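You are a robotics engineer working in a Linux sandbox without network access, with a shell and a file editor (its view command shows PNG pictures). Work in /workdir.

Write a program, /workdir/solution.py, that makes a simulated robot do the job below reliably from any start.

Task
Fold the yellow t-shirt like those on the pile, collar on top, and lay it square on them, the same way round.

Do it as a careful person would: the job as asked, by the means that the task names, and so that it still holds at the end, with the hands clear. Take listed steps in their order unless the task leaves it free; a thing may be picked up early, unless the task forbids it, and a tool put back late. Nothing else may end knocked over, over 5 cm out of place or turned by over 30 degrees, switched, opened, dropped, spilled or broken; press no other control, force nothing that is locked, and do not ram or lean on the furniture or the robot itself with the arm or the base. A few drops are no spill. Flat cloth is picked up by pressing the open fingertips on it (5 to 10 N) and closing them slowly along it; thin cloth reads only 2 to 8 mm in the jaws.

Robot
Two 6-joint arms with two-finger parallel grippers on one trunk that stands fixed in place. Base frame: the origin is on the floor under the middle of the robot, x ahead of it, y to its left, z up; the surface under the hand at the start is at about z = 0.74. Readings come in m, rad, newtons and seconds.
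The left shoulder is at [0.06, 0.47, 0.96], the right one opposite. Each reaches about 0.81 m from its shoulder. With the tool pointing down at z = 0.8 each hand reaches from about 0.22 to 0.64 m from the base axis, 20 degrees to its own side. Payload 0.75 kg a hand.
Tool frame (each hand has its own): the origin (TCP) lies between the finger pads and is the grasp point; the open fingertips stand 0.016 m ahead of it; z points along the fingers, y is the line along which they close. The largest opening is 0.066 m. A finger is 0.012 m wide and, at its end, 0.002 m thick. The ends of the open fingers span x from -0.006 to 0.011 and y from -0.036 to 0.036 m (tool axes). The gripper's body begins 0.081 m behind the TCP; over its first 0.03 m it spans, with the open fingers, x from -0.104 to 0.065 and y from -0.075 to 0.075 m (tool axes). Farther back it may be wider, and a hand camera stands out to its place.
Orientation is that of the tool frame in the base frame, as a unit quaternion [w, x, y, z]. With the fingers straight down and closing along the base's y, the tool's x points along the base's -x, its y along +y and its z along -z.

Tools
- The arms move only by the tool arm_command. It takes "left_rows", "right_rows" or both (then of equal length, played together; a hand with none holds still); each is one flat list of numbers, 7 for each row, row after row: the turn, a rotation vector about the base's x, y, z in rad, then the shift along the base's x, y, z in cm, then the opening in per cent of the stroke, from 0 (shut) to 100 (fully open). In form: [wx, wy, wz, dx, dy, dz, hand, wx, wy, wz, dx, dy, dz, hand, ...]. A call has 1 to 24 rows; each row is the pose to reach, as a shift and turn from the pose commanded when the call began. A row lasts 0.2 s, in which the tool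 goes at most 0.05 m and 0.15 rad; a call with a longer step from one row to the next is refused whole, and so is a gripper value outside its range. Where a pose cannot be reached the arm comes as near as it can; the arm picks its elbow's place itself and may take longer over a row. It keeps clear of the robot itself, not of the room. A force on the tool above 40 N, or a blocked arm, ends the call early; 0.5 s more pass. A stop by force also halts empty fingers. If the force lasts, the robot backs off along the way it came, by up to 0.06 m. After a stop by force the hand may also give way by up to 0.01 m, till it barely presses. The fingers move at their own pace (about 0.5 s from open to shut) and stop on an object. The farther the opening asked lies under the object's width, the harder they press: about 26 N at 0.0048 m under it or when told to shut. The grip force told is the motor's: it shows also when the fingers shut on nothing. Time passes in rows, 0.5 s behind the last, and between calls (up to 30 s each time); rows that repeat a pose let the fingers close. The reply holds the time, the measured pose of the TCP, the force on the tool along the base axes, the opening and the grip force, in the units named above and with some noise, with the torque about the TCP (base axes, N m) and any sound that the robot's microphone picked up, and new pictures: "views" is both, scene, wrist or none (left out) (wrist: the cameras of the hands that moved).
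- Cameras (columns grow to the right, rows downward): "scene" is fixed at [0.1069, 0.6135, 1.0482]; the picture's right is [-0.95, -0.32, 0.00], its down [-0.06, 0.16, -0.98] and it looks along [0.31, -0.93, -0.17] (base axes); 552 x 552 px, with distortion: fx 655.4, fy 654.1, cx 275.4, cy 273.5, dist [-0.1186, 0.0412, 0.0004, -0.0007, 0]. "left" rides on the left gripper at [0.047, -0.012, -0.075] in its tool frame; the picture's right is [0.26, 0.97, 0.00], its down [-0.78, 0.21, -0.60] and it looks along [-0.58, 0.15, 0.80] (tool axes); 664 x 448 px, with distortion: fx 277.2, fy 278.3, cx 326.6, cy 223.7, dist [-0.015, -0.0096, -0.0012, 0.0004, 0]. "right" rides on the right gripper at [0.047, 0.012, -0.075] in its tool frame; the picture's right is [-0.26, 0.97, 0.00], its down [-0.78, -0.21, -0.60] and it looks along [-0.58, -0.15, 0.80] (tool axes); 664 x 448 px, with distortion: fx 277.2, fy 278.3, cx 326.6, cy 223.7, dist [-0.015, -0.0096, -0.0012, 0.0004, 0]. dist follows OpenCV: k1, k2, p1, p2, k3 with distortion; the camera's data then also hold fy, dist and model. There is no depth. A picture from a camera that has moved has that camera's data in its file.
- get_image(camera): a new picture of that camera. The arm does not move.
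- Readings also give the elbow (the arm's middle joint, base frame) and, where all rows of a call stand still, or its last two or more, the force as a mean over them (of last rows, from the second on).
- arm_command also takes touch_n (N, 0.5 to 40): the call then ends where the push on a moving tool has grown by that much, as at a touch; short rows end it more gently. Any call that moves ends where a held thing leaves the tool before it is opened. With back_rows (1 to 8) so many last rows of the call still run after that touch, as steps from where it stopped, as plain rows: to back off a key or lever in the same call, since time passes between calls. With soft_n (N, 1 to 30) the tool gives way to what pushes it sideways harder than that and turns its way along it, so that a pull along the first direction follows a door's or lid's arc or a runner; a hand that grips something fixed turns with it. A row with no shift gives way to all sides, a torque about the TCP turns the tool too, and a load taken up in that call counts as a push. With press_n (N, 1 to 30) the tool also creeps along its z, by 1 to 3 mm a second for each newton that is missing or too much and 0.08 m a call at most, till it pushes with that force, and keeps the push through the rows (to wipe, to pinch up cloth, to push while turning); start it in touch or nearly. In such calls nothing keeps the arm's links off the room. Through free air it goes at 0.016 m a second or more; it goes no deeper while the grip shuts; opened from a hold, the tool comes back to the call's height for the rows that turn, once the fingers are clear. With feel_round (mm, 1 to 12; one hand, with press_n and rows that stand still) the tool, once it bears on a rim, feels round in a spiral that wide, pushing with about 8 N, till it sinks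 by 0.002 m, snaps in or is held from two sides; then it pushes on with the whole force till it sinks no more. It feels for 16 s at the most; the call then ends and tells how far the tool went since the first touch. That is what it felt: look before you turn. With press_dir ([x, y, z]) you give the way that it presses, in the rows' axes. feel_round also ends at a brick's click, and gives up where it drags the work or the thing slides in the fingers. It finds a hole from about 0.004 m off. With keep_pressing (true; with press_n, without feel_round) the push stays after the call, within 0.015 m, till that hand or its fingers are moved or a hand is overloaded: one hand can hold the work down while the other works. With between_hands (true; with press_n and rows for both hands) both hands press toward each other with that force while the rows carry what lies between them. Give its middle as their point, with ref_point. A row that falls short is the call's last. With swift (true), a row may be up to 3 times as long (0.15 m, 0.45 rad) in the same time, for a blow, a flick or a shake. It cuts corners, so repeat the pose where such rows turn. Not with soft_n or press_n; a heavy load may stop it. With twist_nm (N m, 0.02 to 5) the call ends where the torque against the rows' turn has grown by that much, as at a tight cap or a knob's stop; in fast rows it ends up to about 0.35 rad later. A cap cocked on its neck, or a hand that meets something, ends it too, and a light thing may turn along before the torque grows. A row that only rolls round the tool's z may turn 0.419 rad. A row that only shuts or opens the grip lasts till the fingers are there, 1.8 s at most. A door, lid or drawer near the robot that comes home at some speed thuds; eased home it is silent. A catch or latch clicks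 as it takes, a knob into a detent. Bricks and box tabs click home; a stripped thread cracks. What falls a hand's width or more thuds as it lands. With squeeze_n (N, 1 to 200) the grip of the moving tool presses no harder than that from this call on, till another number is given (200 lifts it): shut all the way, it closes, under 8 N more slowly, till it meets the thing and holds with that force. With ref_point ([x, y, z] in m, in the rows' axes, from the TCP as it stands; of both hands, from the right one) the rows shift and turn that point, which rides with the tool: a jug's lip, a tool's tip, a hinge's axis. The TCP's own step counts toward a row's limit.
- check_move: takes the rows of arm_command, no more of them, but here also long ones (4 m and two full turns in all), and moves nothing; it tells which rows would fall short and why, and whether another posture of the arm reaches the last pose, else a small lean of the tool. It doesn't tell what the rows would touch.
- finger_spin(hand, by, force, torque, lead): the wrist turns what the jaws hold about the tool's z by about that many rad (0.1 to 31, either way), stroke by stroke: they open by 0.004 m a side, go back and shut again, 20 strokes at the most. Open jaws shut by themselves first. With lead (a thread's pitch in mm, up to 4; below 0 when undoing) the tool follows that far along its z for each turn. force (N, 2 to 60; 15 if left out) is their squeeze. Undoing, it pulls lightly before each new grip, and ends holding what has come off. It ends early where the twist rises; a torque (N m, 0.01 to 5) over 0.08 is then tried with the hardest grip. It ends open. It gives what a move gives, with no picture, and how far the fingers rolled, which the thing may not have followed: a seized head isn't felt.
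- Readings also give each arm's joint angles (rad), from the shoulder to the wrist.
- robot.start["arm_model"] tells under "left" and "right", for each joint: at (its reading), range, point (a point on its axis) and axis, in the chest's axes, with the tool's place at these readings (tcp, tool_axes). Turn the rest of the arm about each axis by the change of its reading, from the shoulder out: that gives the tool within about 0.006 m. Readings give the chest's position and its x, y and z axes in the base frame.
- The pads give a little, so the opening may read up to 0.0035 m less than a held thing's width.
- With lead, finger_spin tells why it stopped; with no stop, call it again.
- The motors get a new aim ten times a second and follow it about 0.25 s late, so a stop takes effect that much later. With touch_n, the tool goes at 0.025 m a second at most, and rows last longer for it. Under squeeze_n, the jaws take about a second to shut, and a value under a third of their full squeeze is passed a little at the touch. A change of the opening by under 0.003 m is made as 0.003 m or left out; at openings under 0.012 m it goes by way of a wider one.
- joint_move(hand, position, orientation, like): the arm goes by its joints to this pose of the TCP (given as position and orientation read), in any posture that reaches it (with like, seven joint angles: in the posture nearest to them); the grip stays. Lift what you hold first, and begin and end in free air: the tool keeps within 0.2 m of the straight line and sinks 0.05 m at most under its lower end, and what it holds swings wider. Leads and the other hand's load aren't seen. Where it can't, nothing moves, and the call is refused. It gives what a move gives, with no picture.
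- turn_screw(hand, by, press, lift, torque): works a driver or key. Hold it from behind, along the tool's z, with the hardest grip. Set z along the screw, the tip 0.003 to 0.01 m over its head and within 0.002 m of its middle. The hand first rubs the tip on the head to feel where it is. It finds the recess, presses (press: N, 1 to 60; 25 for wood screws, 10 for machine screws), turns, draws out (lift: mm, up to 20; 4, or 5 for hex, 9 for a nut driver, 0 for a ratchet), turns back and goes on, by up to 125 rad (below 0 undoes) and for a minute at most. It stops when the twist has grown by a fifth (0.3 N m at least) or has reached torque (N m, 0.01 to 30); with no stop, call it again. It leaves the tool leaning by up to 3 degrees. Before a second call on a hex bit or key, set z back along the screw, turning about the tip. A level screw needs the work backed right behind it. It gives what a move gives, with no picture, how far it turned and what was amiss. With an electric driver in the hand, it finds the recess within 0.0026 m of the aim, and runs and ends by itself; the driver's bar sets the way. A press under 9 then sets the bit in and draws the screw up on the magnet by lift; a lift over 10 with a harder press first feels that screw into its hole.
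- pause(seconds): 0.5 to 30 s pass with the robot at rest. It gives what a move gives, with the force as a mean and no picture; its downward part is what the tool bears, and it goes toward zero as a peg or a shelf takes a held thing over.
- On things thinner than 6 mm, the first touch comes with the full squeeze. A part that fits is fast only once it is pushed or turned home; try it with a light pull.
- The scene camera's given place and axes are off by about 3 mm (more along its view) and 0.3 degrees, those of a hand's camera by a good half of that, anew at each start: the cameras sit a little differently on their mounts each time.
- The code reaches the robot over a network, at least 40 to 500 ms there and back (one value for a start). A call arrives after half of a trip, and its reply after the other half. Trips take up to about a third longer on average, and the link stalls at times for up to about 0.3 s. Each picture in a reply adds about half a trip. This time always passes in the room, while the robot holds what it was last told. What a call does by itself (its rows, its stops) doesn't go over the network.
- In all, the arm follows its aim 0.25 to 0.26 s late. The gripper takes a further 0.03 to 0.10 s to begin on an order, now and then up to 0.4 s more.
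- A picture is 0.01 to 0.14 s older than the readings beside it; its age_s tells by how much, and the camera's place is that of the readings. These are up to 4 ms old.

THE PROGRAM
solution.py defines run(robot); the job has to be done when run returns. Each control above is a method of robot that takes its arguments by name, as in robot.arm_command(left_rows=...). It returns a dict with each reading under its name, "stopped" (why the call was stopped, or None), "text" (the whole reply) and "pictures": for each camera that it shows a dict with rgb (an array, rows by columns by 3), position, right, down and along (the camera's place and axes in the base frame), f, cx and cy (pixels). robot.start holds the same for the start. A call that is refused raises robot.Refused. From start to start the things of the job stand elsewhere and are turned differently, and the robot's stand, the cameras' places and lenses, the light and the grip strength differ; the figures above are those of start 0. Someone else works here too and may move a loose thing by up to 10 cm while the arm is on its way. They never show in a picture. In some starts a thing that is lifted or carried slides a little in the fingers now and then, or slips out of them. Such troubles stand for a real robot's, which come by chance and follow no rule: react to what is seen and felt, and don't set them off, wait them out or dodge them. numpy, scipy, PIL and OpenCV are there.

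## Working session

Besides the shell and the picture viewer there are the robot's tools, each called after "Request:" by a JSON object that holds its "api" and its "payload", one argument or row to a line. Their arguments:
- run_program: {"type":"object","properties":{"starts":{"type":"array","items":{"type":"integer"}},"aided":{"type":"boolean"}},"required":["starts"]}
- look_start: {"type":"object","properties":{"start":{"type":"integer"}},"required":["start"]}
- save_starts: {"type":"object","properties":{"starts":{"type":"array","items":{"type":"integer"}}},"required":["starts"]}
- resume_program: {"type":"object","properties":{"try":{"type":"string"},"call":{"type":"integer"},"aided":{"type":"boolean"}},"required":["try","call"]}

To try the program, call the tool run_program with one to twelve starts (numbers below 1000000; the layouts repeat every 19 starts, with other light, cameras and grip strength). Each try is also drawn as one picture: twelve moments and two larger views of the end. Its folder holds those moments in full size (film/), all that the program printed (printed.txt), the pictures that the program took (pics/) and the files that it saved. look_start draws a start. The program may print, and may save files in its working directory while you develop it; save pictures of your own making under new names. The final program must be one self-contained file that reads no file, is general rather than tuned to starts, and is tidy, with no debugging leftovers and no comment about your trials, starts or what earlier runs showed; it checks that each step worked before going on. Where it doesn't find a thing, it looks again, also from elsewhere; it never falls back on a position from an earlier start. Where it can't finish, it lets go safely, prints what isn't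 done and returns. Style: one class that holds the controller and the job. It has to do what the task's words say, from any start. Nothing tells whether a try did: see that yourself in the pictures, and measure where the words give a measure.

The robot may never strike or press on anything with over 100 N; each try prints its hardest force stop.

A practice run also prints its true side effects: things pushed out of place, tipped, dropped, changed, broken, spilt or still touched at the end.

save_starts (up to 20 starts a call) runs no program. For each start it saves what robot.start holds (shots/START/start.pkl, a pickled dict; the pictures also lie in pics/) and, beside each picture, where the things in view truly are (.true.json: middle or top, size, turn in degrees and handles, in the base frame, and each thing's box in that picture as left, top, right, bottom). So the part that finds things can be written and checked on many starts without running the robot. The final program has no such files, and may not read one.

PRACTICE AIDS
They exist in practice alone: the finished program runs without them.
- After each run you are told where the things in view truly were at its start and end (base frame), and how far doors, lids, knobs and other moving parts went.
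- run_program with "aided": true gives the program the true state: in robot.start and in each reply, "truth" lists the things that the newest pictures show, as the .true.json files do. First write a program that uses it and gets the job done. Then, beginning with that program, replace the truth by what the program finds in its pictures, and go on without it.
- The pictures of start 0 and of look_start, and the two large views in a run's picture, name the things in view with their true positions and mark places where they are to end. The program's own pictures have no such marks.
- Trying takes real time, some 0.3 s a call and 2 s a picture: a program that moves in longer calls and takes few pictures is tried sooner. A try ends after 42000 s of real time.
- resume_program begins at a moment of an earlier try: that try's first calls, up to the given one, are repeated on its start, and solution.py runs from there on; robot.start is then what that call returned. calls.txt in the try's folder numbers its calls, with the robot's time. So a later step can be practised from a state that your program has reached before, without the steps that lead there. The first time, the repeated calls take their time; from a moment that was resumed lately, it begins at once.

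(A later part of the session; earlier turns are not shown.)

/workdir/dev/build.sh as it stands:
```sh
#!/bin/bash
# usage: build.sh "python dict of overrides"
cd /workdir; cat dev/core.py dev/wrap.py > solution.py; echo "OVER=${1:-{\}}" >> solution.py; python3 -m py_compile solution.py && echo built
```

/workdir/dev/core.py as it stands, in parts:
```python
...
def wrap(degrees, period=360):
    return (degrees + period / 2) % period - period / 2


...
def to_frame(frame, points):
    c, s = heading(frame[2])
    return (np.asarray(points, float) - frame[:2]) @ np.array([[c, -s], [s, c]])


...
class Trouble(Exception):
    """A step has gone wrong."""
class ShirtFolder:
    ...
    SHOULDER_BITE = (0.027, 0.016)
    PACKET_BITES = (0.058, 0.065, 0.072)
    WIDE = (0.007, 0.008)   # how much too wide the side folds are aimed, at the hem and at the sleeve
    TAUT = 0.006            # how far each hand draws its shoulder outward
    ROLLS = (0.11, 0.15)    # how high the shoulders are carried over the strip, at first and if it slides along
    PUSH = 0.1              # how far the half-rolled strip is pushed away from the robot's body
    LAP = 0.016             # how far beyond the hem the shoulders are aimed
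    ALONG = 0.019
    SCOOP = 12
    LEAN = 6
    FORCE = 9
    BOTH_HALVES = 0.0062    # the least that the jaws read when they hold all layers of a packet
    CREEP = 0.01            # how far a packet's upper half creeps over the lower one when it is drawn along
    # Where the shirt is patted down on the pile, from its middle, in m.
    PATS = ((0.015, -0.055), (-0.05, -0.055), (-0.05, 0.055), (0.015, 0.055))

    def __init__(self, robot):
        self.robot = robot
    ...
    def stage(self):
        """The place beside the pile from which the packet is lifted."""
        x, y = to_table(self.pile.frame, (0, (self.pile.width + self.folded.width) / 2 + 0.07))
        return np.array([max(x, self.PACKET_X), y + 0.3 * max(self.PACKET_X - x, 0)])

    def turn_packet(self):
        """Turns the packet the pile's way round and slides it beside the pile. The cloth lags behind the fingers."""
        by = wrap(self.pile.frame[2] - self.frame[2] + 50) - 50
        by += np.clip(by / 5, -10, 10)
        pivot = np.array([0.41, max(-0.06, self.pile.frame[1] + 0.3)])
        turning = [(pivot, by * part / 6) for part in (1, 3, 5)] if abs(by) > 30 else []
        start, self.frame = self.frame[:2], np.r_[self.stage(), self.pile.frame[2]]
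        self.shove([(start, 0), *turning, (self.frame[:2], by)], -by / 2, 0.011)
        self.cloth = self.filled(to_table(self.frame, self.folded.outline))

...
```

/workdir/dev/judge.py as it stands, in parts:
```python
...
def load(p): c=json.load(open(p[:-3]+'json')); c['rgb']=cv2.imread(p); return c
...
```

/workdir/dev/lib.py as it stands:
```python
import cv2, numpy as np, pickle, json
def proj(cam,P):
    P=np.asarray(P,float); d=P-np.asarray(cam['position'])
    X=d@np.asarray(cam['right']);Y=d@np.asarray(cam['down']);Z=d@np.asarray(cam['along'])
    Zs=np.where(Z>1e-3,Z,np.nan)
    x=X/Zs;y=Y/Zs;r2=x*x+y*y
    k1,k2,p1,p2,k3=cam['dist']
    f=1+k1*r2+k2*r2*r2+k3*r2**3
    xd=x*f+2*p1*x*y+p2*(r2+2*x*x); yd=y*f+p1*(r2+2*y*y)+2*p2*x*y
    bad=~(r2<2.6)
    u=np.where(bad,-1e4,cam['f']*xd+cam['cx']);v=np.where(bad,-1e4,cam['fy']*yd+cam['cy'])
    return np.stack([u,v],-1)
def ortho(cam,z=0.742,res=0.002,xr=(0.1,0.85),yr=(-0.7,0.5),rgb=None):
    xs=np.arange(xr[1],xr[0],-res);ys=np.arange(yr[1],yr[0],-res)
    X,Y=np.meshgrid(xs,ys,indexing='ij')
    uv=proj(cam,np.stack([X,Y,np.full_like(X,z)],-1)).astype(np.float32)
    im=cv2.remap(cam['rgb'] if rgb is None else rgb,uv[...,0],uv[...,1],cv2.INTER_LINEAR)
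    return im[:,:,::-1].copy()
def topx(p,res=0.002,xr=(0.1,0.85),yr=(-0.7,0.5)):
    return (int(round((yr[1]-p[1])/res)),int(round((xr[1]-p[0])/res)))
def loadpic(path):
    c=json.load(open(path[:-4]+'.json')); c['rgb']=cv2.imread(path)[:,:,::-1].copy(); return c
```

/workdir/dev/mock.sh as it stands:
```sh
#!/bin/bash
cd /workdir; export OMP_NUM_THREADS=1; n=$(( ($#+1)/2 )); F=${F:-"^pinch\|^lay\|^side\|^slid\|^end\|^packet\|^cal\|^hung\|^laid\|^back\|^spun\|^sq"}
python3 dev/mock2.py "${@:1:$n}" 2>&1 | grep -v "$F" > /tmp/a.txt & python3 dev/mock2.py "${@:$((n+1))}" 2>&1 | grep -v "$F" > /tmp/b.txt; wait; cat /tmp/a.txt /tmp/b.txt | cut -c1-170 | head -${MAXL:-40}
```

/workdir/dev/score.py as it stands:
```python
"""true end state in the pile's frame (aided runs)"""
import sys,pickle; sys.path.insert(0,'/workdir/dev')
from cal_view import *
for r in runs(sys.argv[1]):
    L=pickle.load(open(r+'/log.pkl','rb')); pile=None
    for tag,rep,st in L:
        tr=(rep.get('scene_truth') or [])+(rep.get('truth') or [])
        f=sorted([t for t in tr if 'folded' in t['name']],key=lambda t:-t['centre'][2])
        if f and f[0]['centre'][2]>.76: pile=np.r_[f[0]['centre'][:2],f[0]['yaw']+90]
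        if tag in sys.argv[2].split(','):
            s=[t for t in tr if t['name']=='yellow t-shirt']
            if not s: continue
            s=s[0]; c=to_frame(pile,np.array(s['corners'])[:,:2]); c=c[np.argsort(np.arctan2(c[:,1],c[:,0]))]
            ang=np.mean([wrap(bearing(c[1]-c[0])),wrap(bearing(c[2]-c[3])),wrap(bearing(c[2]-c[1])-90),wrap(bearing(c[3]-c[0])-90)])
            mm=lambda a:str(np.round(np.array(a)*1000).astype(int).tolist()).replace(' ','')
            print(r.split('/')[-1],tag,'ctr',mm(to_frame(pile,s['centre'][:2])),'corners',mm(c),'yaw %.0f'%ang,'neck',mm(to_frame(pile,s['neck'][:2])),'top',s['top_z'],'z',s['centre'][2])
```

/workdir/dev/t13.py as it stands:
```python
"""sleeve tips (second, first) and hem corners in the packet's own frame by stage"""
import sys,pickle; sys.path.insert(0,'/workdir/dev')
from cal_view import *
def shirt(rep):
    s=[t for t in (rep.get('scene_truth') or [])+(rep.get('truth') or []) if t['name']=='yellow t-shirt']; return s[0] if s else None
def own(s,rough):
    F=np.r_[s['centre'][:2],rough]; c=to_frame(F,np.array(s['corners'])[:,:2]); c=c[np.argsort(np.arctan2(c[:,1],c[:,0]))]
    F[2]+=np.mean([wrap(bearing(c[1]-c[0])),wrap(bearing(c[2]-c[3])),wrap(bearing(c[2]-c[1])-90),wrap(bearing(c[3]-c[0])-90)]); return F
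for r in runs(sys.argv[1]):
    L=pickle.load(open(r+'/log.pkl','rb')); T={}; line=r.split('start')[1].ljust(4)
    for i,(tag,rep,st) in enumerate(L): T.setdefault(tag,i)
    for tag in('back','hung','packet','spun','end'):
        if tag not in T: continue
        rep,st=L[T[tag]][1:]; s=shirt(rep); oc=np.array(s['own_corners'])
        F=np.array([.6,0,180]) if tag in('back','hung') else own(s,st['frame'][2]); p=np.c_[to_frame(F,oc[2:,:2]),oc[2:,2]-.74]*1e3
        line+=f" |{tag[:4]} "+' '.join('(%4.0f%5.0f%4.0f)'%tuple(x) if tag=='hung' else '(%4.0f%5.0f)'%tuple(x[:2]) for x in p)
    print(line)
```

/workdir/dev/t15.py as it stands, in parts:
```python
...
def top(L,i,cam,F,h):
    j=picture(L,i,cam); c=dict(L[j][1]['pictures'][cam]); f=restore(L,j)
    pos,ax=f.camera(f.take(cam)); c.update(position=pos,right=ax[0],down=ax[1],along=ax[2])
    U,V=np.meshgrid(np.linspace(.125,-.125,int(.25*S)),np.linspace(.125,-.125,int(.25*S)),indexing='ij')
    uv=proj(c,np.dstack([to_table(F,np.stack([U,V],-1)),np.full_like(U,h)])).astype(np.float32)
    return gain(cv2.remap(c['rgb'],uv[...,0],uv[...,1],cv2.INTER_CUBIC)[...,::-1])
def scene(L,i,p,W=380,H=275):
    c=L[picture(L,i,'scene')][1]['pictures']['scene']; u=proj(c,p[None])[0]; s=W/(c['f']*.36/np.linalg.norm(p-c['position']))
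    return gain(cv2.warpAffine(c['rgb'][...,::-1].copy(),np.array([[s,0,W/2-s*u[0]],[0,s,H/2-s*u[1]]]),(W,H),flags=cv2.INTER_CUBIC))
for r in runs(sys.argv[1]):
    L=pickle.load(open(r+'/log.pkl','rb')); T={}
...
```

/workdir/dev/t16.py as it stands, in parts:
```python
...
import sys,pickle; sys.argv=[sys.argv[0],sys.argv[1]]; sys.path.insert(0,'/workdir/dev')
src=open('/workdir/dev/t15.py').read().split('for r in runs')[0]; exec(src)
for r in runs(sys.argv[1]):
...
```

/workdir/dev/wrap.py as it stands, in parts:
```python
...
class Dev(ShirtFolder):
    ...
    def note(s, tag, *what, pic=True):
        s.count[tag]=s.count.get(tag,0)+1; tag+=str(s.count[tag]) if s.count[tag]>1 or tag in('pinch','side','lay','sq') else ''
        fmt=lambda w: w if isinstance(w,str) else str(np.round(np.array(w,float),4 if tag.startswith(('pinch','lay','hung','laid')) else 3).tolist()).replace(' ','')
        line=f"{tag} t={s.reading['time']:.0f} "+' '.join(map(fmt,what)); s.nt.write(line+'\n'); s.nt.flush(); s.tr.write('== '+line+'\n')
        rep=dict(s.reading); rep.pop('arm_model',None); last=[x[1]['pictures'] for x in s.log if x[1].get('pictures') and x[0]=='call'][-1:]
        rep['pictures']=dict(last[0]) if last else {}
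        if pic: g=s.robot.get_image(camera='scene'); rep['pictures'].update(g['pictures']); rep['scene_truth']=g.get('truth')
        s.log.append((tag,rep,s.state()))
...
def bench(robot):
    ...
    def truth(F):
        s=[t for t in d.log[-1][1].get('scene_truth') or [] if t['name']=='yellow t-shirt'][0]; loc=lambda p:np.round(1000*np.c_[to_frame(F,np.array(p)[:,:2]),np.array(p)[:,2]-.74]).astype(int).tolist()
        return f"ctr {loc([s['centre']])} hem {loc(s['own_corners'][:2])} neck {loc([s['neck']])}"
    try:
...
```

View /workdir/dev/s.png

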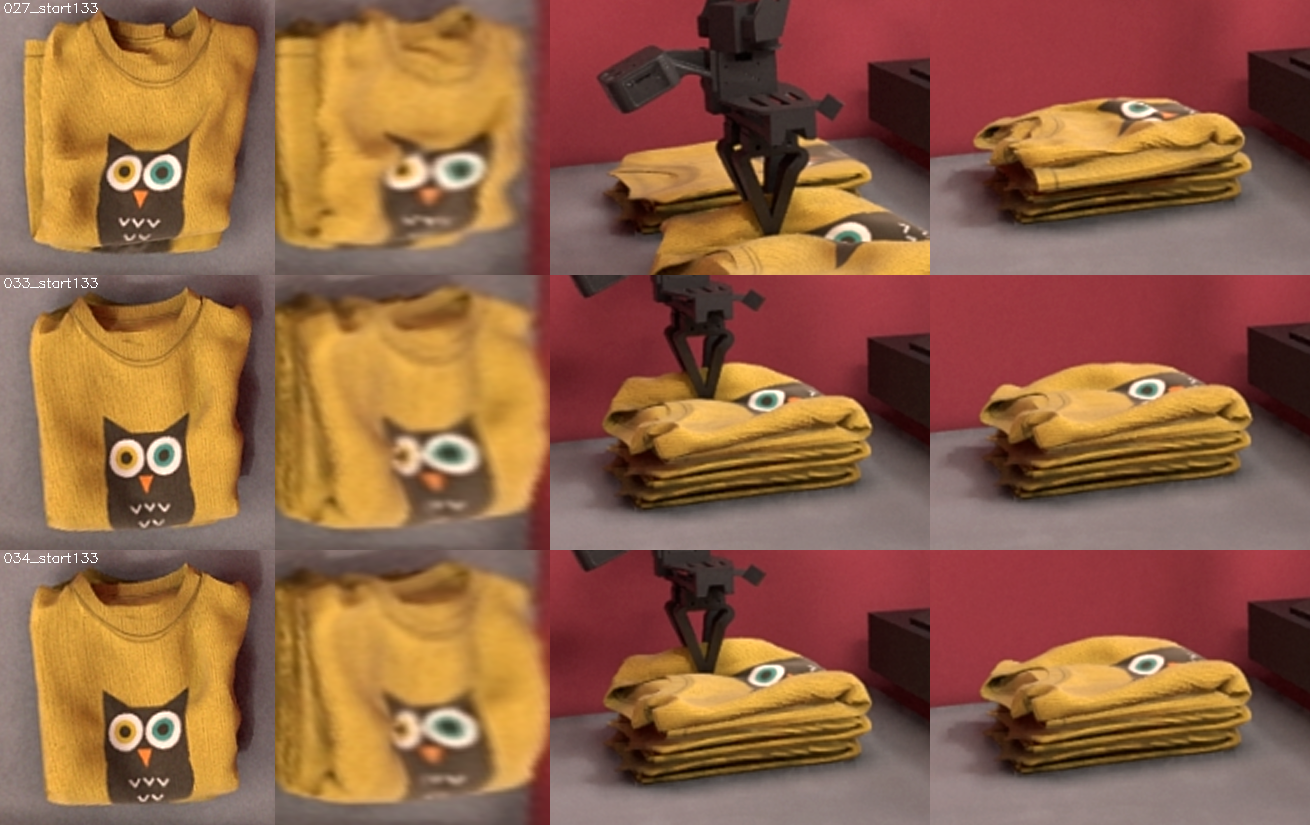

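```bash
cd /workdir; python3 - <<'E'
s=open('dev/core.py').read()
s=s.replace("    SCOOP = 12\n","    SCOOP = 16\n")
s=s.replace('''        by = wrap(self.pile.frame[2] - self.frame[2] + 50) - 50
''','''        if self.stage()[1] < self.pile.frame[1] + self.pile.width:
            raise Trouble("the pile is in the way to its left side")
        by = wrap(self.pile.frame[2] - self.frame[2] + 50) - 50
''')
open('dev/core.py','w').write(s)
E
dev/build.sh "{5:dict(ROLLS=(.04,.14))}"; F="^pinch\|^lay\|^side\|^slid\|^end\|^laid\|^back\|^spun\|^sq\|^pat" dev/mock.sh 1 8 13 10; cp dev/core.py dev/core_035.py
```

```text
built
The shirt lies folded on the pile.
cal t=9 [0.741,0.195,-0.022,-0.002] pile [0.429,-0.442,24.933,0.229,0.183,0.032] key 1 
hem t=86 [0.268,0.001]
packet t=94 [0.374,-0.002,179.478,0.212,0.164] None
start 1 time 161.3 cpu 14
The shirt lies folded on the pile.
cal t=9 [0.741,0.195,-0.022,-0.017] pile [0.346,-0.434,-23.051,0.228,0.182,0.035] key 8 
hem t=86 [0.268,-0.001]
packet t=94 [0.374,-0.002,179.512,0.212,0.165] None
start 8 time 159.4 cpu 13
The shirt lies folded on the pile.
cal t=9 [0.741,0.195,-0.022,0.003] pile [0.341,-0.44,23.962,0.228,0.181,0.035] key 13 
hem t=86 [0.268,-0.0]
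packet t=94 [0.374,-0.002,178.908,0.212,0.166] None
start 13 time 160.9 cpu 14
The shirt lies folded on the pile.
cal t=9 [0.741,0.195,-0.022,-0.037] pile [0.379,-0.439,22.903,0.229,0.183,0.032] key 10 
hem t=86 [0.268,0.001]
packet t=94 [0.374,-0.002,179.525,0.212,0.163] None
start 10 time 160.9 cpu 14
```

Request:
{"api": "run_program", "payload": {
  "starts": [138,139,140,141,142,143,144,145,146,147,148,149],
  "aided": true
}}

```text
start 138: the program ran to its end; ended at 200 s after 101 calls; force stops 0; side effects: none; picture: runs/035_start138/film.png
truly, at the start (base frame, m): yellow t-shirt middle [0.428, -0.022, 0.742], its own corners (two of the hem, then the upper outer ends) [[0.197, -0.189, 0.742], [0.197, 0.144, 0.742], [0.543, 0.23, 0.743], [0.543, -0.274, 0.743]], the middle of its top edge [0.631, -0.022, 0.742], 100% lying open; folded yellow t-shirt middle [0.359, -0.391, 0.771], turned -101.0 degrees; folded yellow t-shirt middle [0.367, -0.404, 0.75], turned -104.0 degrees
truly, at the end (base frame, m): yellow t-shirt middle [0.36, -0.387, 0.794], its own corners (two of the hem, then the upper outer ends) [[0.432, -0.372, 0.791], [0.42, -0.435, 0.791], [0.341, -0.453, 0.796], [0.419, -0.388, 0.786]], the middle of its top edge [0.472, -0.41, 0.782], 30% lying open
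The shirt lies folded on the pile.

start 139: the program ran to its end; ended at 195 s after 95 calls; force stops 0; side effects: none; picture: runs/035_start139/film.png
truly, at the start (base frame, m): yellow t-shirt middle [0.428, -0.022, 0.742], its own corners (two of the hem, then the upper outer ends) [[0.197, -0.189, 0.742], [0.197, 0.144, 0.742], [0.543, 0.23, 0.743], [0.543, -0.274, 0.743]], the middle of its top edge [0.631, -0.022, 0.742], 100% lying open; folded yellow t-shirt middle [0.411, -0.396, 0.771], turned -87.0 degrees; folded yellow t-shirt middle [0.423, -0.402, 0.75], turned -90.0 degrees
truly, at the end (base frame, m): yellow t-shirt middle [0.405, -0.404, 0.793], its own corners (two of the hem, then the upper outer ends) [[0.486, -0.389, 0.794], [0.484, -0.461, 0.796], [0.441, -0.376, 0.79], [0.46, -0.435, 0.793]], the middle of its top edge [0.51, -0.402, 0.783], 27% lying open
The shirt lies folded on the pile.

start 140: the program ran to its end; ended at 177 s after 95 calls; force stops 0; side effects: none; picture: runs/035_start140/film.png
truly, at the start (base frame, m): yellow t-shirt middle [0.428, -0.022, 0.742], its own corners (two of the hem, then the upper outer ends) [[0.197, -0.189, 0.742], [0.197, 0.144, 0.742], [0.543, 0.23, 0.743], [0.543, -0.274, 0.743]], the middle of its top edge [0.631, -0.022, 0.742], 100% lying open; folded yellow t-shirt middle [0.338, -0.36, 0.771], turned -90.0 degrees; folded yellow t-shirt middle [0.349, -0.369, 0.75], turned -93.0 degrees
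truly, at the end (base frame, m): yellow t-shirt middle [0.337, -0.362, 0.793], its own corners (two of the hem, then the upper outer ends) [[0.427, -0.361, 0.788], [0.412, -0.426, 0.791], [0.361, -0.34, 0.79], [0.383, -0.385, 0.794]], the middle of its top edge [0.444, -0.366, 0.787], 29% lying open
The shirt lies folded on the pile.

start 141: the program ran to its end; ended at 184 s after 95 calls; force stops 0; side effects: none; picture: runs/035_start141/film.png
truly, at the start (base frame, m): yellow t-shirt middle [0.428, -0.022, 0.742], its own corners (two of the hem, then the upper outer ends) [[0.197, -0.189, 0.742], [0.197, 0.144, 0.742], [0.543, 0.23, 0.743], [0.543, -0.274, 0.743]], the middle of its top edge [0.631, -0.022, 0.742], 100% lying open; folded yellow t-shirt middle [0.345, -0.434, 0.771], turned -113.0 degrees; folded yellow t-shirt middle [0.35, -0.44, 0.75], turned -116.0 degrees
truly, at the end (base frame, m): yellow t-shirt middle [0.34, -0.435, 0.793], its own corners (two of the hem, then the upper outer ends) [[0.429, -0.436, 0.795], [0.404, -0.506, 0.792], [0.349, -0.434, 0.786], [0.361, -0.486, 0.796]], the middle of its top edge [0.432, -0.48, 0.783], 27% lying open
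The shirt lies folded on the pile.

start 142: the program ran to its end; ended at 178 s after 94 calls; force stops 0; side effects: none; picture: runs/035_start142/film.png
truly, at the start (base frame, m): yellow t-shirt middle [0.428, -0.022, 0.742], its own corners (two of the hem, then the upper outer ends) [[0.197, -0.189, 0.742], [0.197, 0.144, 0.742], [0.543, 0.23, 0.743], [0.543, -0.274, 0.743]], the middle of its top edge [0.631, -0.022, 0.742], 100% lying open; folded yellow t-shirt middle [0.42, -0.429, 0.771], turned -78.0 degrees; folded yellow t-shirt middle [0.433, -0.428, 0.75], turned -81.0 degrees
truly, at the end (base frame, m): yellow t-shirt middle [0.415, -0.437, 0.793], its own corners (two of the hem, then the upper outer ends) [[0.495, -0.389, 0.796], [0.487, -0.454, 0.794], [0.426, -0.42, 0.787], [0.455, -0.465, 0.795]], the middle of its top edge [0.522, -0.422, 0.786], 26% lying open
The shirt lies folded on the pile.

start 143: the program ran to its end; ended at 182 s after 94 calls; force stops 0; side effects: none; picture: runs/035_start143/film.png
truly, at the start (base frame, m): yellow t-shirt middle [0.428, -0.022, 0.742], its own corners (two of the hem, then the upper outer ends) [[0.197, -0.189, 0.742], [0.197, 0.144, 0.742], [0.543, 0.23, 0.743], [0.543, -0.274, 0.743]], the middle of its top edge [0.631, -0.022, 0.742], 100% lying open; folded yellow t-shirt middle [0.378, -0.439, 0.771], turned -67.0 degrees; folded yellow t-shirt middle [0.391, -0.442, 0.75], turned -70.0 degrees
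truly, at the end (base frame, m): yellow t-shirt middle [0.376, -0.453, 0.793], its own corners (two of the hem, then the upper outer ends) [[0.44, -0.382, 0.793], [0.468, -0.457, 0.795], [0.384, -0.41, 0.787], [0.432, -0.477, 0.796]], the middle of its top edge [0.473, -0.405, 0.783], 27% lying open
The shirt lies folded on the pile.

start 144: the program ran to its end; ended at 179 s after 95 calls; force stops 0; side effects: none; picture: runs/035_start144/film.png
truly, at the start (base frame, m): yellow t-shirt middle [0.428, -0.022, 0.742], its own corners (two of the hem, then the upper outer ends) [[0.197, -0.189, 0.742], [0.197, 0.144, 0.742], [0.543, 0.23, 0.743], [0.543, -0.274, 0.743]], the middle of its top edge [0.631, -0.022, 0.742], 100% lying open; folded yellow t-shirt middle [0.36, -0.429, 0.771], turned -96.0 degrees; folded yellow t-shirt middle [0.37, -0.443, 0.75], turned -98.0 degrees
truly, at the end (base frame, m): yellow t-shirt middle [0.356, -0.412, 0.79], its own corners (two of the hem, then the upper outer ends) [[0.454, -0.426, 0.789], [0.441, -0.477, 0.791], [0.355, -0.432, 0.786], [0.411, -0.357, 0.788]], the middle of its top edge [0.439, -0.38, 0.803], 31% lying open
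The shirt lies folded on the pile.

start 145: the program ran to its end; ended at 188 s after 95 calls; force stops 0; side effects: none; picture: runs/035_start145/film.png
truly, at the start (base frame, m): yellow t-shirt middle [0.428, -0.022, 0.742], its own corners (two of the hem, then the upper outer ends) [[0.197, -0.189, 0.742], [0.197, 0.144, 0.742], [0.543, 0.23, 0.743], [0.543, -0.274, 0.743]], the middle of its top edge [0.631, -0.022, 0.742], 100% lying open; folded yellow t-shirt middle [0.408, -0.432, 0.771], turned -93.0 degrees; folded yellow t-shirt middle [0.418, -0.443, 0.75], turned -95.0 degrees
truly, at the end (base frame, m): yellow t-shirt middle [0.404, -0.438, 0.794], its own corners (two of the hem, then the upper outer ends) [[0.493, -0.428, 0.791], [0.482, -0.469, 0.796], [0.459, -0.392, 0.792], [0.44, -0.488, 0.803]], the middle of its top edge [0.507, -0.451, 0.785], 25% lying open
The shirt lies folded on the pile.

start 146: the program ran to its end; ended at 178 s after 94 calls; force stops 0; side effects: none; picture: runs/035_start146/film.png
truly, at the start (base frame, m): yellow t-shirt middle [0.428, -0.022, 0.742], its own corners (two of the hem, then the upper outer ends) [[0.197, -0.189, 0.742], [0.197, 0.144, 0.742], [0.543, 0.23, 0.743], [0.543, -0.274, 0.743]], the middle of its top edge [0.631, -0.022, 0.742], 100% lying open; folded yellow t-shirt middle [0.34, -0.441, 0.771], turned -66.0 degrees; folded yellow t-shirt middle [0.352, -0.445, 0.75], turned -68.0 degrees
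truly, at the end (base frame, m): yellow t-shirt middle [0.333, -0.446, 0.793], its own corners (two of the hem, then the upper outer ends) [[0.395, -0.377, 0.793], [0.411, -0.445, 0.795], [0.346, -0.47, 0.787], [0.385, -0.45, 0.8]], the middle of its top edge [0.43, -0.396, 0.783], 29% lying open
The shirt lies folded on the pile.

start 147: the program ran to its end; ended at 182 s after 94 calls; force stops 0; side effects: none; picture: runs/035_start147/film.png
truly, at the start (base frame, m): yellow t-shirt middle [0.428, -0.022, 0.742], its own corners (two of the hem, then the upper outer ends) [[0.197, -0.189, 0.742], [0.197, 0.144, 0.742], [0.543, 0.23, 0.743], [0.543, -0.274, 0.743]], the middle of its top edge [0.631, -0.022, 0.742], 100% lying open; folded yellow t-shirt middle [0.382, -0.425, 0.771], turned -73.0 degrees; folded yellow t-shirt middle [0.395, -0.425, 0.75], turned -75.0 degrees
truly, at the end (base frame, m): yellow t-shirt middle [0.378, -0.436, 0.793], its own corners (two of the hem, then the upper outer ends) [[0.451, -0.381, 0.795], [0.464, -0.505, 0.791], [0.395, -0.411, 0.787], [0.436, -0.446, 0.794]], the middle of its top edge [0.481, -0.403, 0.783], 28% lying open
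The shirt lies folded on the pile.

start 148: the program ran to its end; ended at 190 s after 95 calls; force stops 0; side effects: none; picture: runs/035_start148/film.png
truly, at the start (base frame, m): yellow t-shirt middle [0.428, -0.022, 0.742], its own corners (two of the hem, then the upper outer ends) [[0.197, -0.189, 0.742], [0.197, 0.144, 0.742], [0.543, 0.23, 0.743], [0.543, -0.274, 0.743]], the middle of its top edge [0.631, -0.022, 0.742], 100% lying open; folded yellow t-shirt middle [0.374, -0.437, 0.771], turned -92.0 degrees; folded yellow t-shirt middle [0.384, -0.447, 0.75], turned -94.0 degrees
truly, at the end (base frame, m): yellow t-shirt middle [0.369, -0.444, 0.793], its own corners (two of the hem, then the upper outer ends) [[0.451, -0.418, 0.792], [0.45, -0.501, 0.798], [0.408, -0.436, 0.786], [0.41, -0.475, 0.792]], the middle of its top edge [0.473, -0.449, 0.783], 28% lying open
The shirt lies folded on the pile.

start 149: the program ran to its end; ended at 191 s after 95 calls; force stops 0; side effects: none; picture: runs/035_start149/film.png
truly, at the start (base frame, m): yellow t-shirt middle [0.428, -0.022, 0.742], its own corners (two of the hem, then the upper outer ends) [[0.197, -0.189, 0.742], [0.197, 0.144, 0.742], [0.543, 0.23, 0.743], [0.543, -0.274, 0.743]], the middle of its top edge [0.631, -0.022, 0.742], 100% lying open; folded yellow t-shirt middle [0.402, -0.404, 0.771], turned -93.0 degrees; folded yellow t-shirt middle [0.412, -0.415, 0.75], turned -95.0 degrees
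truly, at the end (base frame, m): yellow t-shirt middle [0.399, -0.403, 0.795], its own corners (two of the hem, then the upper outer ends) [[0.481, -0.382, 0.796], [0.468, -0.5, 0.802], [0.376, -0.396, 0.786], [0.439, -0.449, 0.792]], the middle of its top edge [0.507, -0.416, 0.786], 27% lying open
The shirt lies folded on the pile.
```

```bash
cd /workdir; export OMP_NUM_THREADS=1; python3 dev/t13.py '035_*'; python3 dev/score.py '035_*' end; for k in `seq 138 149`; do echo -n "$k "; grep -h "^pinch3\|^hem\|^packet\|^lay\|^sq2" runs/035_start$k/notes.txt | sed 's/ t=[0-9]*//' | tr '\n' ';' | cut -c1-300; echo; done; python3 dev/over.py '035_*' 3
```

```text
138  |back (  67   62) (  70  -57) |hung ( 249   43  15) ( 232  -38  24) |pack (  -4  -58) (  59   14) |spun (  -2  -60) (  55   13) |end (  -6  -68) (  58   11)
139  |back (  67   57) (  54  -50) |hung ( 213   27  18) ( 205  -34  56) |pack (  37   27) (  54  -33) |spun (  37   25) (  55  -34) |end (  37   26) (  53  -34)
140  |back (  77   62) (  73  -58) |hung ( 212   30  10) ( 220  -26  42) |pack (  16   27) (  46  -22) |spun (  18   26) (  46  -24) |end (  22   24) (  48  -19)
141  |back (  48   16) (  73  -61) |hung ( 183   14   5) ( 200  -39  47) |pack (   9    8) (  44  -39) |spun (  10    8) (  43  -40) |end (   8    4) (  38  -40)
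142  |back (  72   53) (  88  -52) |hung ( 197   19   5) ( 206  -36  38) |pack (  12   13) (  35  -36) |spun (  12   13) (  35  -35) |end (  14   14) (  34  -35)
143  |back (  77   61) (  74  -63) |hung ( 200   41  15) ( 200  -48  45) |pack (  20   38) (  41  -45) |spun (  23   38) (  41  -45) |end (  26   35) (  40  -46)
144  |back (  62   63) (  48  -12) |hung ( 179   16   5) ( 204  -19  43) |pack (  -1    3) (  45  -21) |spun (  -2    3) (  43  -21) |end (   4  -20) (  40   67)
145  |back (  67   56) (  74  -70) |hung ( 218   50  20) ( 193  -46  51) |pack (  50   52) (  43  -45) |spun (  51   51) (  42  -43) |end (  50   51) (  41  -46)
146  |back (  71   53) (  77  -50) |hung ( 201  -20   9) ( 216  -33  54) |pack (   4  -21) (  44  -28) |spun (   3  -25) (  43  -29) |end (   0  -27) (  44  -28)
147  |back (  79   63) (  66  -50) |hung ( 211   22   8) ( 214  -32  46) |pack (  20   21) (  50  -30) |spun (  22   19) (  49  -31) |end (  24   18) (  51  -29)
148  |back (  69   51) (  81  -57) |hung ( 223   14  14) ( 198  -24  50) |pack (  38    8) (  43  -30) |spun (  39    6) (  42  -32) |end (  39   10) (  42  -29)
149  |back (  73   45) (  78  -51) |hung ( 143   14   5) ( 194  -48  43) |pack ( -28    4) (  50  -35) |spun ( -28    8) (  47  -38) |end ( -24    3) (  47  -39)
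035_start138 end ctr [0,4] corners [[-93,-82],[101,-92],[109,107],[-102,104]] yaw -0 neck [115,3] top 0.821 z 0.794
035_start139 end ctr [-6,-8] corners [[-100,-92],[92,-106],[90,94],[-101,85]] yaw -0 neck [99,-11] top 0.817 z 0.793
035_start140 end ctr [-1,-2] corners [[-99,-80],[93,-101],[104,88],[-86,104]] yaw -5 neck [106,-6] top 0.819 z 0.793
035_start141 end ctr [-4,-3] corners [[-87,-91],[97,-91],[93,91],[-97,91]] yaw 1 neck [98,-8] top 0.818 z 0.793
035_start142 end ctr [-7,-7] corners [[-97,-96],[94,-97],[89,78],[-98,89]] yaw -0 neck [101,-14] top 0.817 z 0.793
035_start143 end ctr [-7,-12] corners [[-94,-108],[101,-93],[90,87],[-102,80]] yaw 3 neck [101,-6] top 0.814 z 0.793
035_start144 end ctr [-6,16] corners [[-95,-85],[91,-108],[97,81],[-61,123]] yaw -8 neck [73,57] top 0.823 z 0.79
035_start145 end ctr [-4,-6] corners [[-99,-85],[91,-105],[96,80],[-99,88]] yaw -2 neck [100,-14] top 0.817 z 0.794
035_start146 end ctr [-8,-2] corners [[-99,-97],[101,-86],[86,108],[-114,91]] yaw 4 neck [101,5] top 0.813 z 0.793
035_start147 end ctr [-7,-9] corners [[-88,-99],[93,-104],[92,98],[-107,84]] yaw 2 neck [101,-8] top 0.822 z 0.793
035_start148 end ctr [-5,-7] corners [[-97,-95],[90,-102],[92,90],[-98,91]] yaw -1 neck [99,-9] top 0.819 z 0.793
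035_start149 end ctr [-3,1] corners [[-102,-76],[82,-98],[106,84],[-82,96]] yaw -6 neck [105,-6] top 0.828 z 0.795
138 pinch3 [0.0036,0.0067];hem None;hem2 [0.271,-0.011];packet [0.343,-0.015,186.481,0.225,0.201] None;lay1 [0.0092];lay2 [0.0092];sq2 [0.008,0.012,-3.0];

139 pinch3 [0.0044,0.0025];hem [0.287,-0.005];packet [0.373,-0.005,186.281,0.207,0.2] None;lay1 [0.0071];lay2 [0.0071];sq2 [0.008,-0.006,-2.0];

140 pinch3 [0.0046,0.0034];hem [0.28,-0.006];packet [0.362,-0.008,182.645,0.213,0.213] None;lay1 [0.0087];lay2 [0.0087];sq2 [0.008,0.002,-6.0];

141 pinch3 [0.0055,0.0047];hem [0.294,-0.006];packet [0.382,-0.011,180.142,0.212,0.195] None;lay1 [0.0078];lay2 [0.0078];sq2 [0.006,0.0,-2.0];

142 pinch3 [0.0027,0.003];hem [0.289,-0.005];packet [0.375,-0.008,183.254,0.213,0.195] None;lay1 [0.0099];lay2 [0.0101];sq2 [0.0,-0.006,-1.0];

143 pinch3 [0.0053,0.0045];hem [0.291,-0.004];packet [0.378,-0.002,183.939,0.212,0.202] None;lay1 [0.0098];lay2 [0.0098];sq2 [0.0,-0.01,2.0];

144 pinch3 [0.0056,0.0063];hem [0.288,-0.004];packet [0.375,-0.011,180.696,0.21,0.197] None;lay1 [0.0092];lay2 [0.0092];sq2 [0.006,0.014,-9.0];

145 pinch3 [0.0054,0.0058];hem [0.285,-0.004];packet [0.372,-0.008,182.028,0.211,0.187] None;lay1 [0.0104];lay2 [0.0104];sq2 [0.01,-0.01,-8.0];

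146 pinch3 [0.0036,0.0029];hem [0.288,-0.006];packet [0.368,-0.005,185.221,0.213,0.201] None;lay1 [0.0078];lay2 [0.0078];sq2 [0.0,0.002,2.0];

147 pinch3 [0.0027,0.0035];hem [0.288,-0.002];packet [0.373,-0.003,181.759,0.213,0.203] None;lay1 [0.0092];lay2 [0.0092];sq2 [0.002,-0.006,1.0];

148 pinch3 [0.0051,0.0048];hem [0.291,-0.004];packet [0.378,-0.013,182.136,0.208,0.205] None;lay1 [0.0111];lay2 [0.0111];sq2 [-0.006,-0.008,-2.0];

149 pinch3 [0.0035,0.0054];hem [0.28,-0.005];packet [0.368,-0.001,179.627,0.209,0.204] None;lay1 [0.009];lay2 [0.009];sq2 [0.008,0.0,-6.0];
```

View /workdir/dev/s.png

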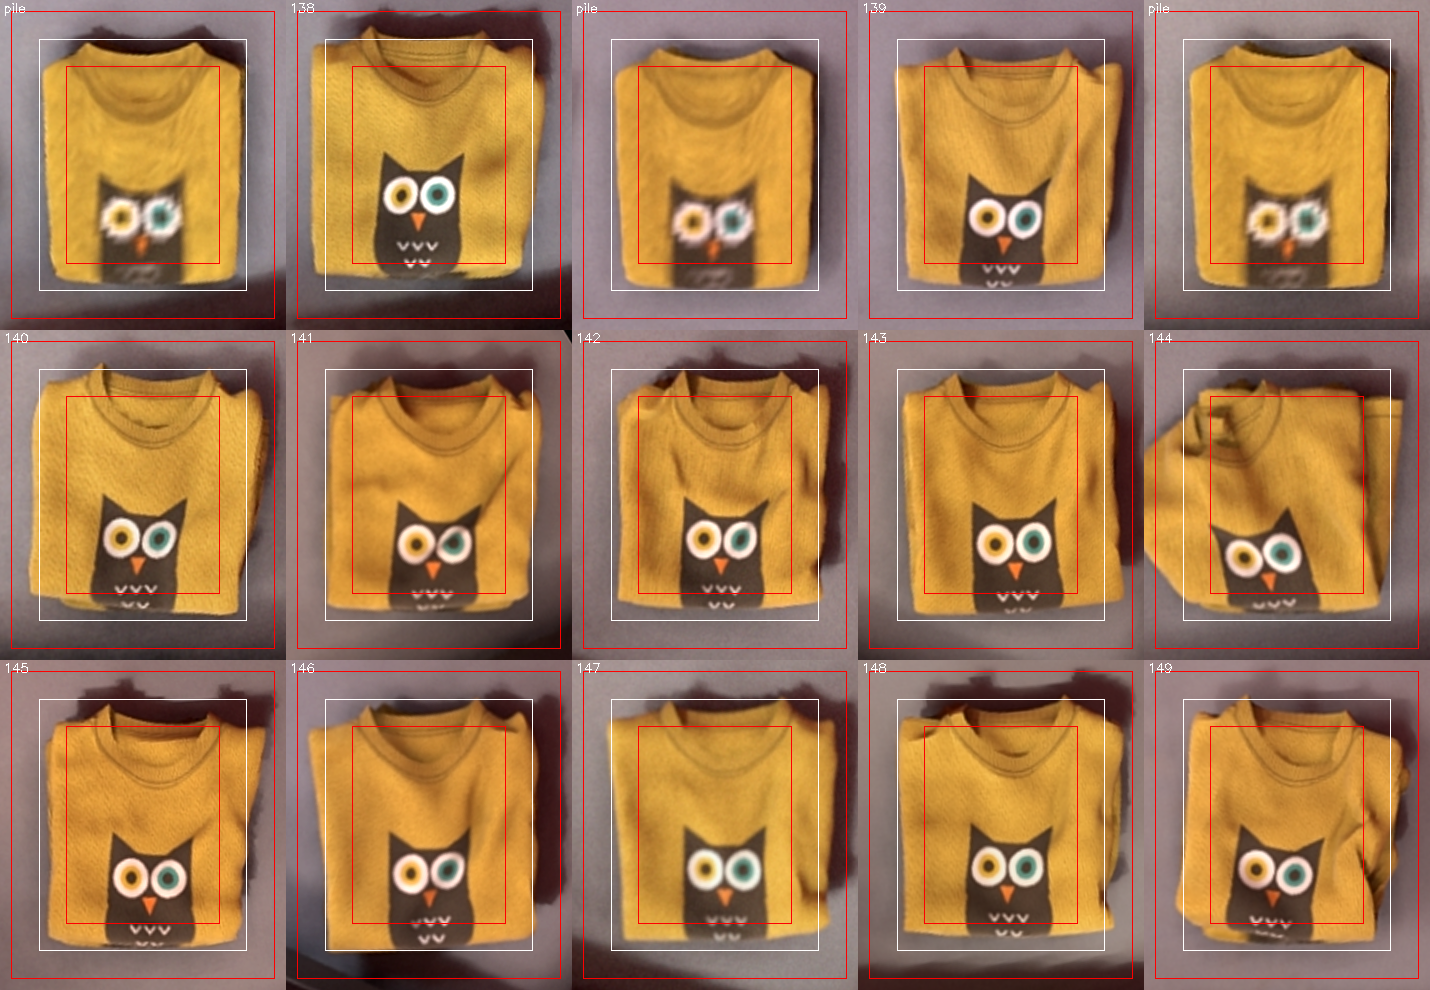

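```bash
cd /workdir; export OMP_NUM_THREADS=1; cat runs/035_start144/notes.txt | tail -12; sed -n '/== spun/,/== sq1/p' runs/035_start144/trace.txt | cut -c1-150; python3 - <<'E'
import sys,pickle; sys.argv=['','x']; sys.path.insert(0,'/workdir/dev')
exec(open('/workdir/dev/t15.py').read().split('for r in runs')[0])
mm=lambda a:str(np.round(np.array(a)*1000).astype(int).tolist()).replace(' ','')
for k in (144,149):
    L=pickle.load(open(f'/workdir/runs/035_start{k}/log.pkl','rb')); T={}
    for i,x in enumerate(L): T[x[0]]=i
    P=L[-1][2]['pile']['frame']; F=L[T['spun']][2]['frame']
    for tag in('spun','lay1','lay2','sq1','end'):
        s=[t for t in L[T[tag]][1].get('scene_truth') or [] if t['name']=='yellow t-shirt']
        if s: s=s[0]; loc=lambda p:mm(np.c_[to_frame(P,np.array(p)[:,:2]),np.array(p)[:,2]-.74]); print(k,tag,'ctr',loc([s['centre']]),'own',loc(s['own_corners']),'neck',loc([s['neck']]))
    rows.append(np.hstack([top(L,T['spun'],'right',F,.755),top(L,T['sq1'],'right',P,.797),scene(L,T['lay1'],np.r_[F[:2],.76]),scene(L,T['lay2'],np.r_[P[:2],.8]),scene(L,T['sq1'],np.r_[P[:2],.79])]))
cv2.imwrite('/workdir/dev/s.png',np.vstack(rows))
E
```

```text
packet t=108 [0.375,-0.011,180.696,0.21,0.197] None
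spun t=129 [0.38,-0.162,-12.383,0.207,0.198] [0.358,-0.429,-5.533] None
pinch4 t=139 [0.01]
lay1 t=140 [0.0092]
lay2 t=144 [0.0092]
sq1 t=150 [0.008,-0.002,1.0]
pat t=159 [0.015,-0.055] [0.818,0.793]
pat2 t=164 [-0.05,-0.055] [0.813,0.793]
pat3 t=170 [-0.05,0.055] [0.813,0.793]
pat4 t=176 [0.015,0.055] [0.855,0.796]
sq2 t=179 [0.006,0.014,-9.0]
end t=179 
== spun t=129 [0.38,-0.162,-12.383,0.207,0.198] [0.358,-0.429,-5.533] None
t=132.3 real=3481 rows=10 {} stop=None
   r tip=[ 0.394 -0.211  0.165] aim-p=[-4.  5. -5.] dR=[-1. -1.  1.] F=[0.6, 0.9, 2.2] w=0.0659
t=133.7 real=3486 rows=4 {'views': 'wrist'} stop=None
   r tip=[ 0.386 -0.242  0.068] aim-p=[-3.  3. -4.] dR=[ 0. -1.  1.] F=[1.2, 0.9, 3.5] w=0.0659
t=134.8 real=3500 rows=2 {} stop=None
   r tip=[ 0.384 -0.24   0.018] aim-p=[-1.  2. -2.] dR=[-0. -0.  0.] F=[1.4, 1.0, 3.1] w=0.0659
t=136.5 real=3573 rows=6 {'press_n': 9, 'press_dir': [0, 0, -1]} stop=None
   r tip=[ 0.384 -0.239  0.   ] aim-p=[-1.  1. -5.] dR=[-0. -0.  0.] F=[-2.3, -3.4, 21.9] w=0.0659
t=138.7 real=3679 rows=8 {'press_n': 9, 'press_dir': [0, 0, -1]} stop=None
   r tip=[ 0.396 -0.204  0.001] aim-p=[-5.  1. -5.] dR=[-1.  1.  1.] F=[1.9, -1.5, 12.7] w=0.01
== pinch4 t=139 [0.01]
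t=139.9 real=3738 rows=3 {} stop=None
   r tip=[ 0.386 -0.224  0.035] aim-p=[ 8.  6. 15.] dR=[ 0. -2.  1.] F=[0.2, -0.6, -5.6] w=0.0092
== lay1 t=140 [0.0092]
t=143.8 real=3921 rows=16 {} stop=None
   r tip=[ 0.373 -0.485  0.061] aim-p=[-1. -1. -1.] dR=[-1.  0.  0.] F=[1.7, -0.7, 3.2] w=0.0092
== lay2 t=144 [0.0092]
t=144.7 real=3964 rows=1 {} stop=None
   r tip=[ 0.372 -0.487  0.06 ] aim-p=[-0.  2.  0.] dR=[0. 0. 0.] F=[1.8, -0.3, 3.3] w=0.0092
t=147.3 real=4062 rows=9 {} stop=None
   r tip=[ 0.365 -0.488  0.187] aim-p=[ 6.  2. 13.] dR=[ 0. -2.  0.] F=[-0.4, -0.2, -4.8] w=0.0659
t=150.5 real=4070 rows=13 {'views': 'wrist'} stop=None
   l tip=[0.377 0.186 0.466] aim-p=[-3.  2.  4.] dR=[-0. -1.  0.] F=[-1.4, 0.3, -0.5] w=0.0655
   r tip=[ 0.363 -0.347  0.468] aim-p=[-5.  3. 10.] dR=[ 0. -2. -0.] F=[0.6, 0.3, -4.1] w=0.0659
== sq1 t=150 [0.008,-0.002,1.0]
144 spun ctr [[-8,265,12]] own [[73,264,6],[77,224,15],[-10,268,5],[32,239,21]] neck [[98,254,5]]
144 lay1 ctr [[-12,249,24]] own [[68,247,6],[73,213,16],[-15,245,7],[27,223,25]] neck [[93,239,5]]
144 lay2 ctr [[-1,-3,58]] own [[93,16,48],[86,-37,50],[-2,-6,46],[44,-23,57]] neck [[103,-1,48]]
144 sq1 ctr [[-1,-8,54]] own [[93,14,48],[86,-40,51],[-2,-7,46],[45,-25,57]] neck [[104,-3,48]]
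144 end ctr [[-3,17,50]] own [[95,12,49],[87,-40,51],[-3,-3,46],[46,77,48]] neck [[76,57,63]]
149 spun ctr [[-11,280,14]] own [[66,306,15],[61,197,14],[-38,291,4],[33,238,17]] neck [[99,278,4]]
149 lay1 ctr [[-8,268,24]] own [[67,291,16],[71,211,64],[-34,270,5],[38,228,30]] neck [[100,264,6]]
149 lay2 ctr [[1,8,58]] own [[80,32,55],[76,-60,85],[-23,11,46],[43,-39,52]] neck [[109,1,45]]
149 sq1 ctr [[0,4,56]] own [[80,29,56],[73,-86,64],[-23,10,46],[42,-40,53]] neck [[109,-1,46]]
149 end ctr [[-1,4,55]] own [[80,29,56],[73,-89,62],[-24,10,46],[41,-40,52]] neck [[108,-3,46]]
```

View /workdir/dev/s.png

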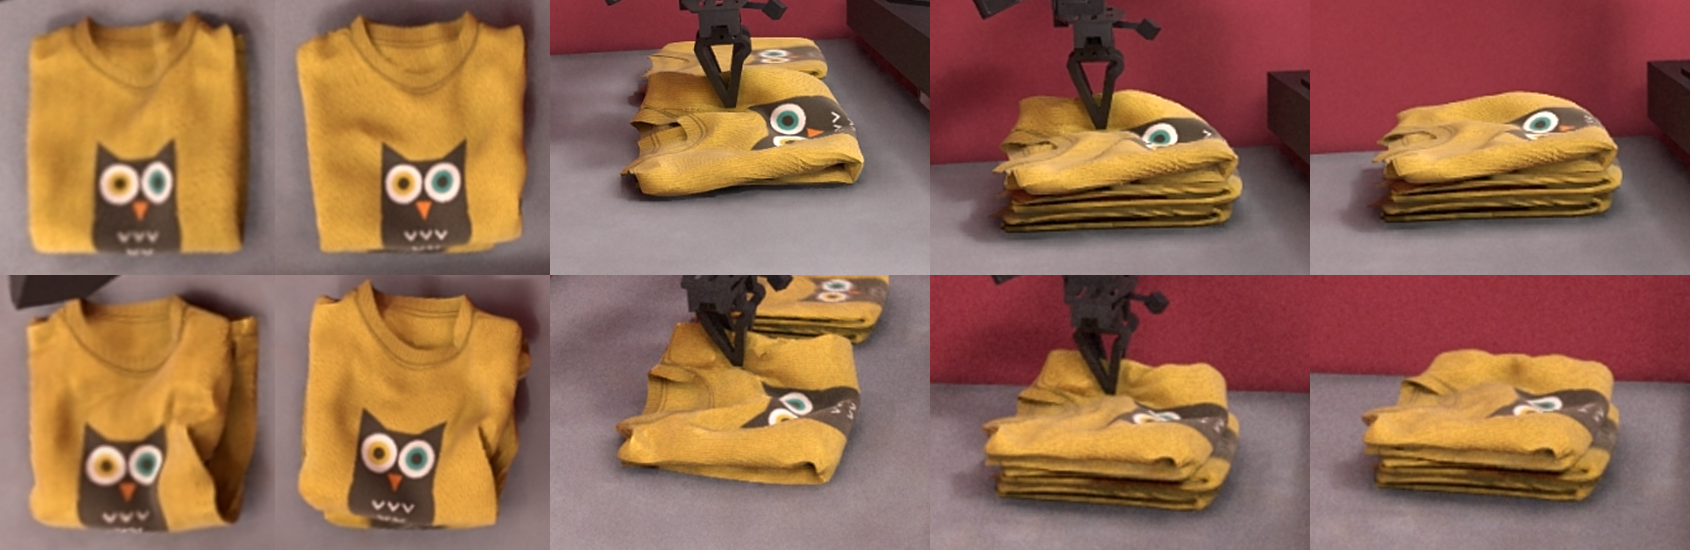

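```bash
cd /workdir; export OMP_NUM_THREADS=1; sed -n '/== pat2/,/== sq2/p' runs/035_start144/trace.txt | cut -c1-150;  python3 dev/cal_view.py '035_start144' 330 pat:right pat3:right pat4:right; cp dev/s.png dev/s1.png; python3 dev/cal_view.py '035_start149,027_start131,026_start118,035_start142,035_start147' 300 back:left:.36,.66,-.13,.13 back:right:.36,.66,-.13,.13 hung:left:.25,.55,-.02,.15:.03 hung:scene packet:left:.22,.52,-.145,.135:.02 /1
```

```text
== pat2 t=164 [-0.05,-0.055] [0.813,0.793]
t=165.5 real=4301 rows=3 {} stop=None
   r tip=[ 0.315 -0.374  0.116] aim-p=[6. 1. 4.] dR=[ 0. -1.  0.] F=[-6.2, -2.4, -0.5] w=0.0385
t=166.7 real=4316 rows=3 {} stop=None
   r tip=[ 0.327 -0.37   0.062] aim-p=[-5. -2. -5.] dR=[-0.  0. -0.] F=[1.0, 1.1, 3.0] w=0.0385
t=168.0 real=4366 rows=4 {'press_n': 3, 'press_dir': [0, 0, -1]} stop=None
   r tip=[ 0.326 -0.37   0.056] aim-p=[-5. -3. -5.] dR=[-0.  0. -0.] F=[0.6, 1.0, 2.4] w=0.0385
t=169.2 real=4403 rows=3 {} stop=None
   r tip=[ 0.315 -0.375  0.111] aim-p=[5. 2. 9.] dR=[ 0. -1.  0.] F=[-1.6, -0.5, -5.4] w=0.0385
t=170.0 real=4406 rows=1 {'views': 'wrist'} stop=None
   r tip=[ 0.316 -0.375  0.112] aim-p=[5. 2. 8.] dR=[ 0. -1.  0.] F=[0.3, 0.2, -5.0] w=0.0385
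== pat3 t=170 [-0.05,0.055] [0.813,0.793]
t=171.0 real=4408 rows=2 {} stop=None
   r tip=[ 0.38  -0.379  0.115] aim-p=[6. 0. 5.] dR=[ 0. -0.  0.] F=[-5.9, -0.8, 0.6] w=0.0385
t=172.2 real=4416 rows=3 {} stop=None
   r tip=[ 0.392 -0.378  0.061] aim-p=[-6. -1. -4.] dR=[-0.  0. -0.] F=[1.5, 0.6, 3.0] w=0.0385
t=173.6 real=4432 rows=4 {'press_n': 3, 'press_dir': [0, 0, -1]} stop=None
   r tip=[ 0.393 -0.378  0.055] aim-p=[-7. -1. -5.] dR=[-0.  0. -0.] F=[1.9, 0.9, 3.4] w=0.0385
t=174.8 real=4507 rows=3 {} stop=None
   r tip=[ 0.379 -0.381  0.109] aim-p=[ 6.  2. 11.] dR=[ 1. -2.  0.] F=[0.4, -0.5, -4.8] w=0.0385
t=175.5 real=4564 rows=1 {'views': 'wrist'} stop=None
   r tip=[ 0.379 -0.381  0.11 ] aim-p=[ 6.  2. 10.] dR=[ 1. -2.  0.] F=[-0.1, 0.1, -5.0] w=0.0385
== pat4 t=176 [0.015,0.055] [0.855,0.796]
t=178.8 real=4641 rows=13 {'views': 'wrist'} stop=None
   l tip=[0.377 0.186 0.465] aim-p=[-4.  2.  5.] dR=[-0. -1.  0.] F=[-0.8, 0.7, 0.8] w=0.0655
   r tip=[ 0.363 -0.346  0.467] aim-p=[-5.  2. 12.] dR=[ 1. -2.  0.] F=[-0.2, 0.4, -4.8] w=0.0659
== sq2 t=179 [0.006,0.014,-9.0]
```

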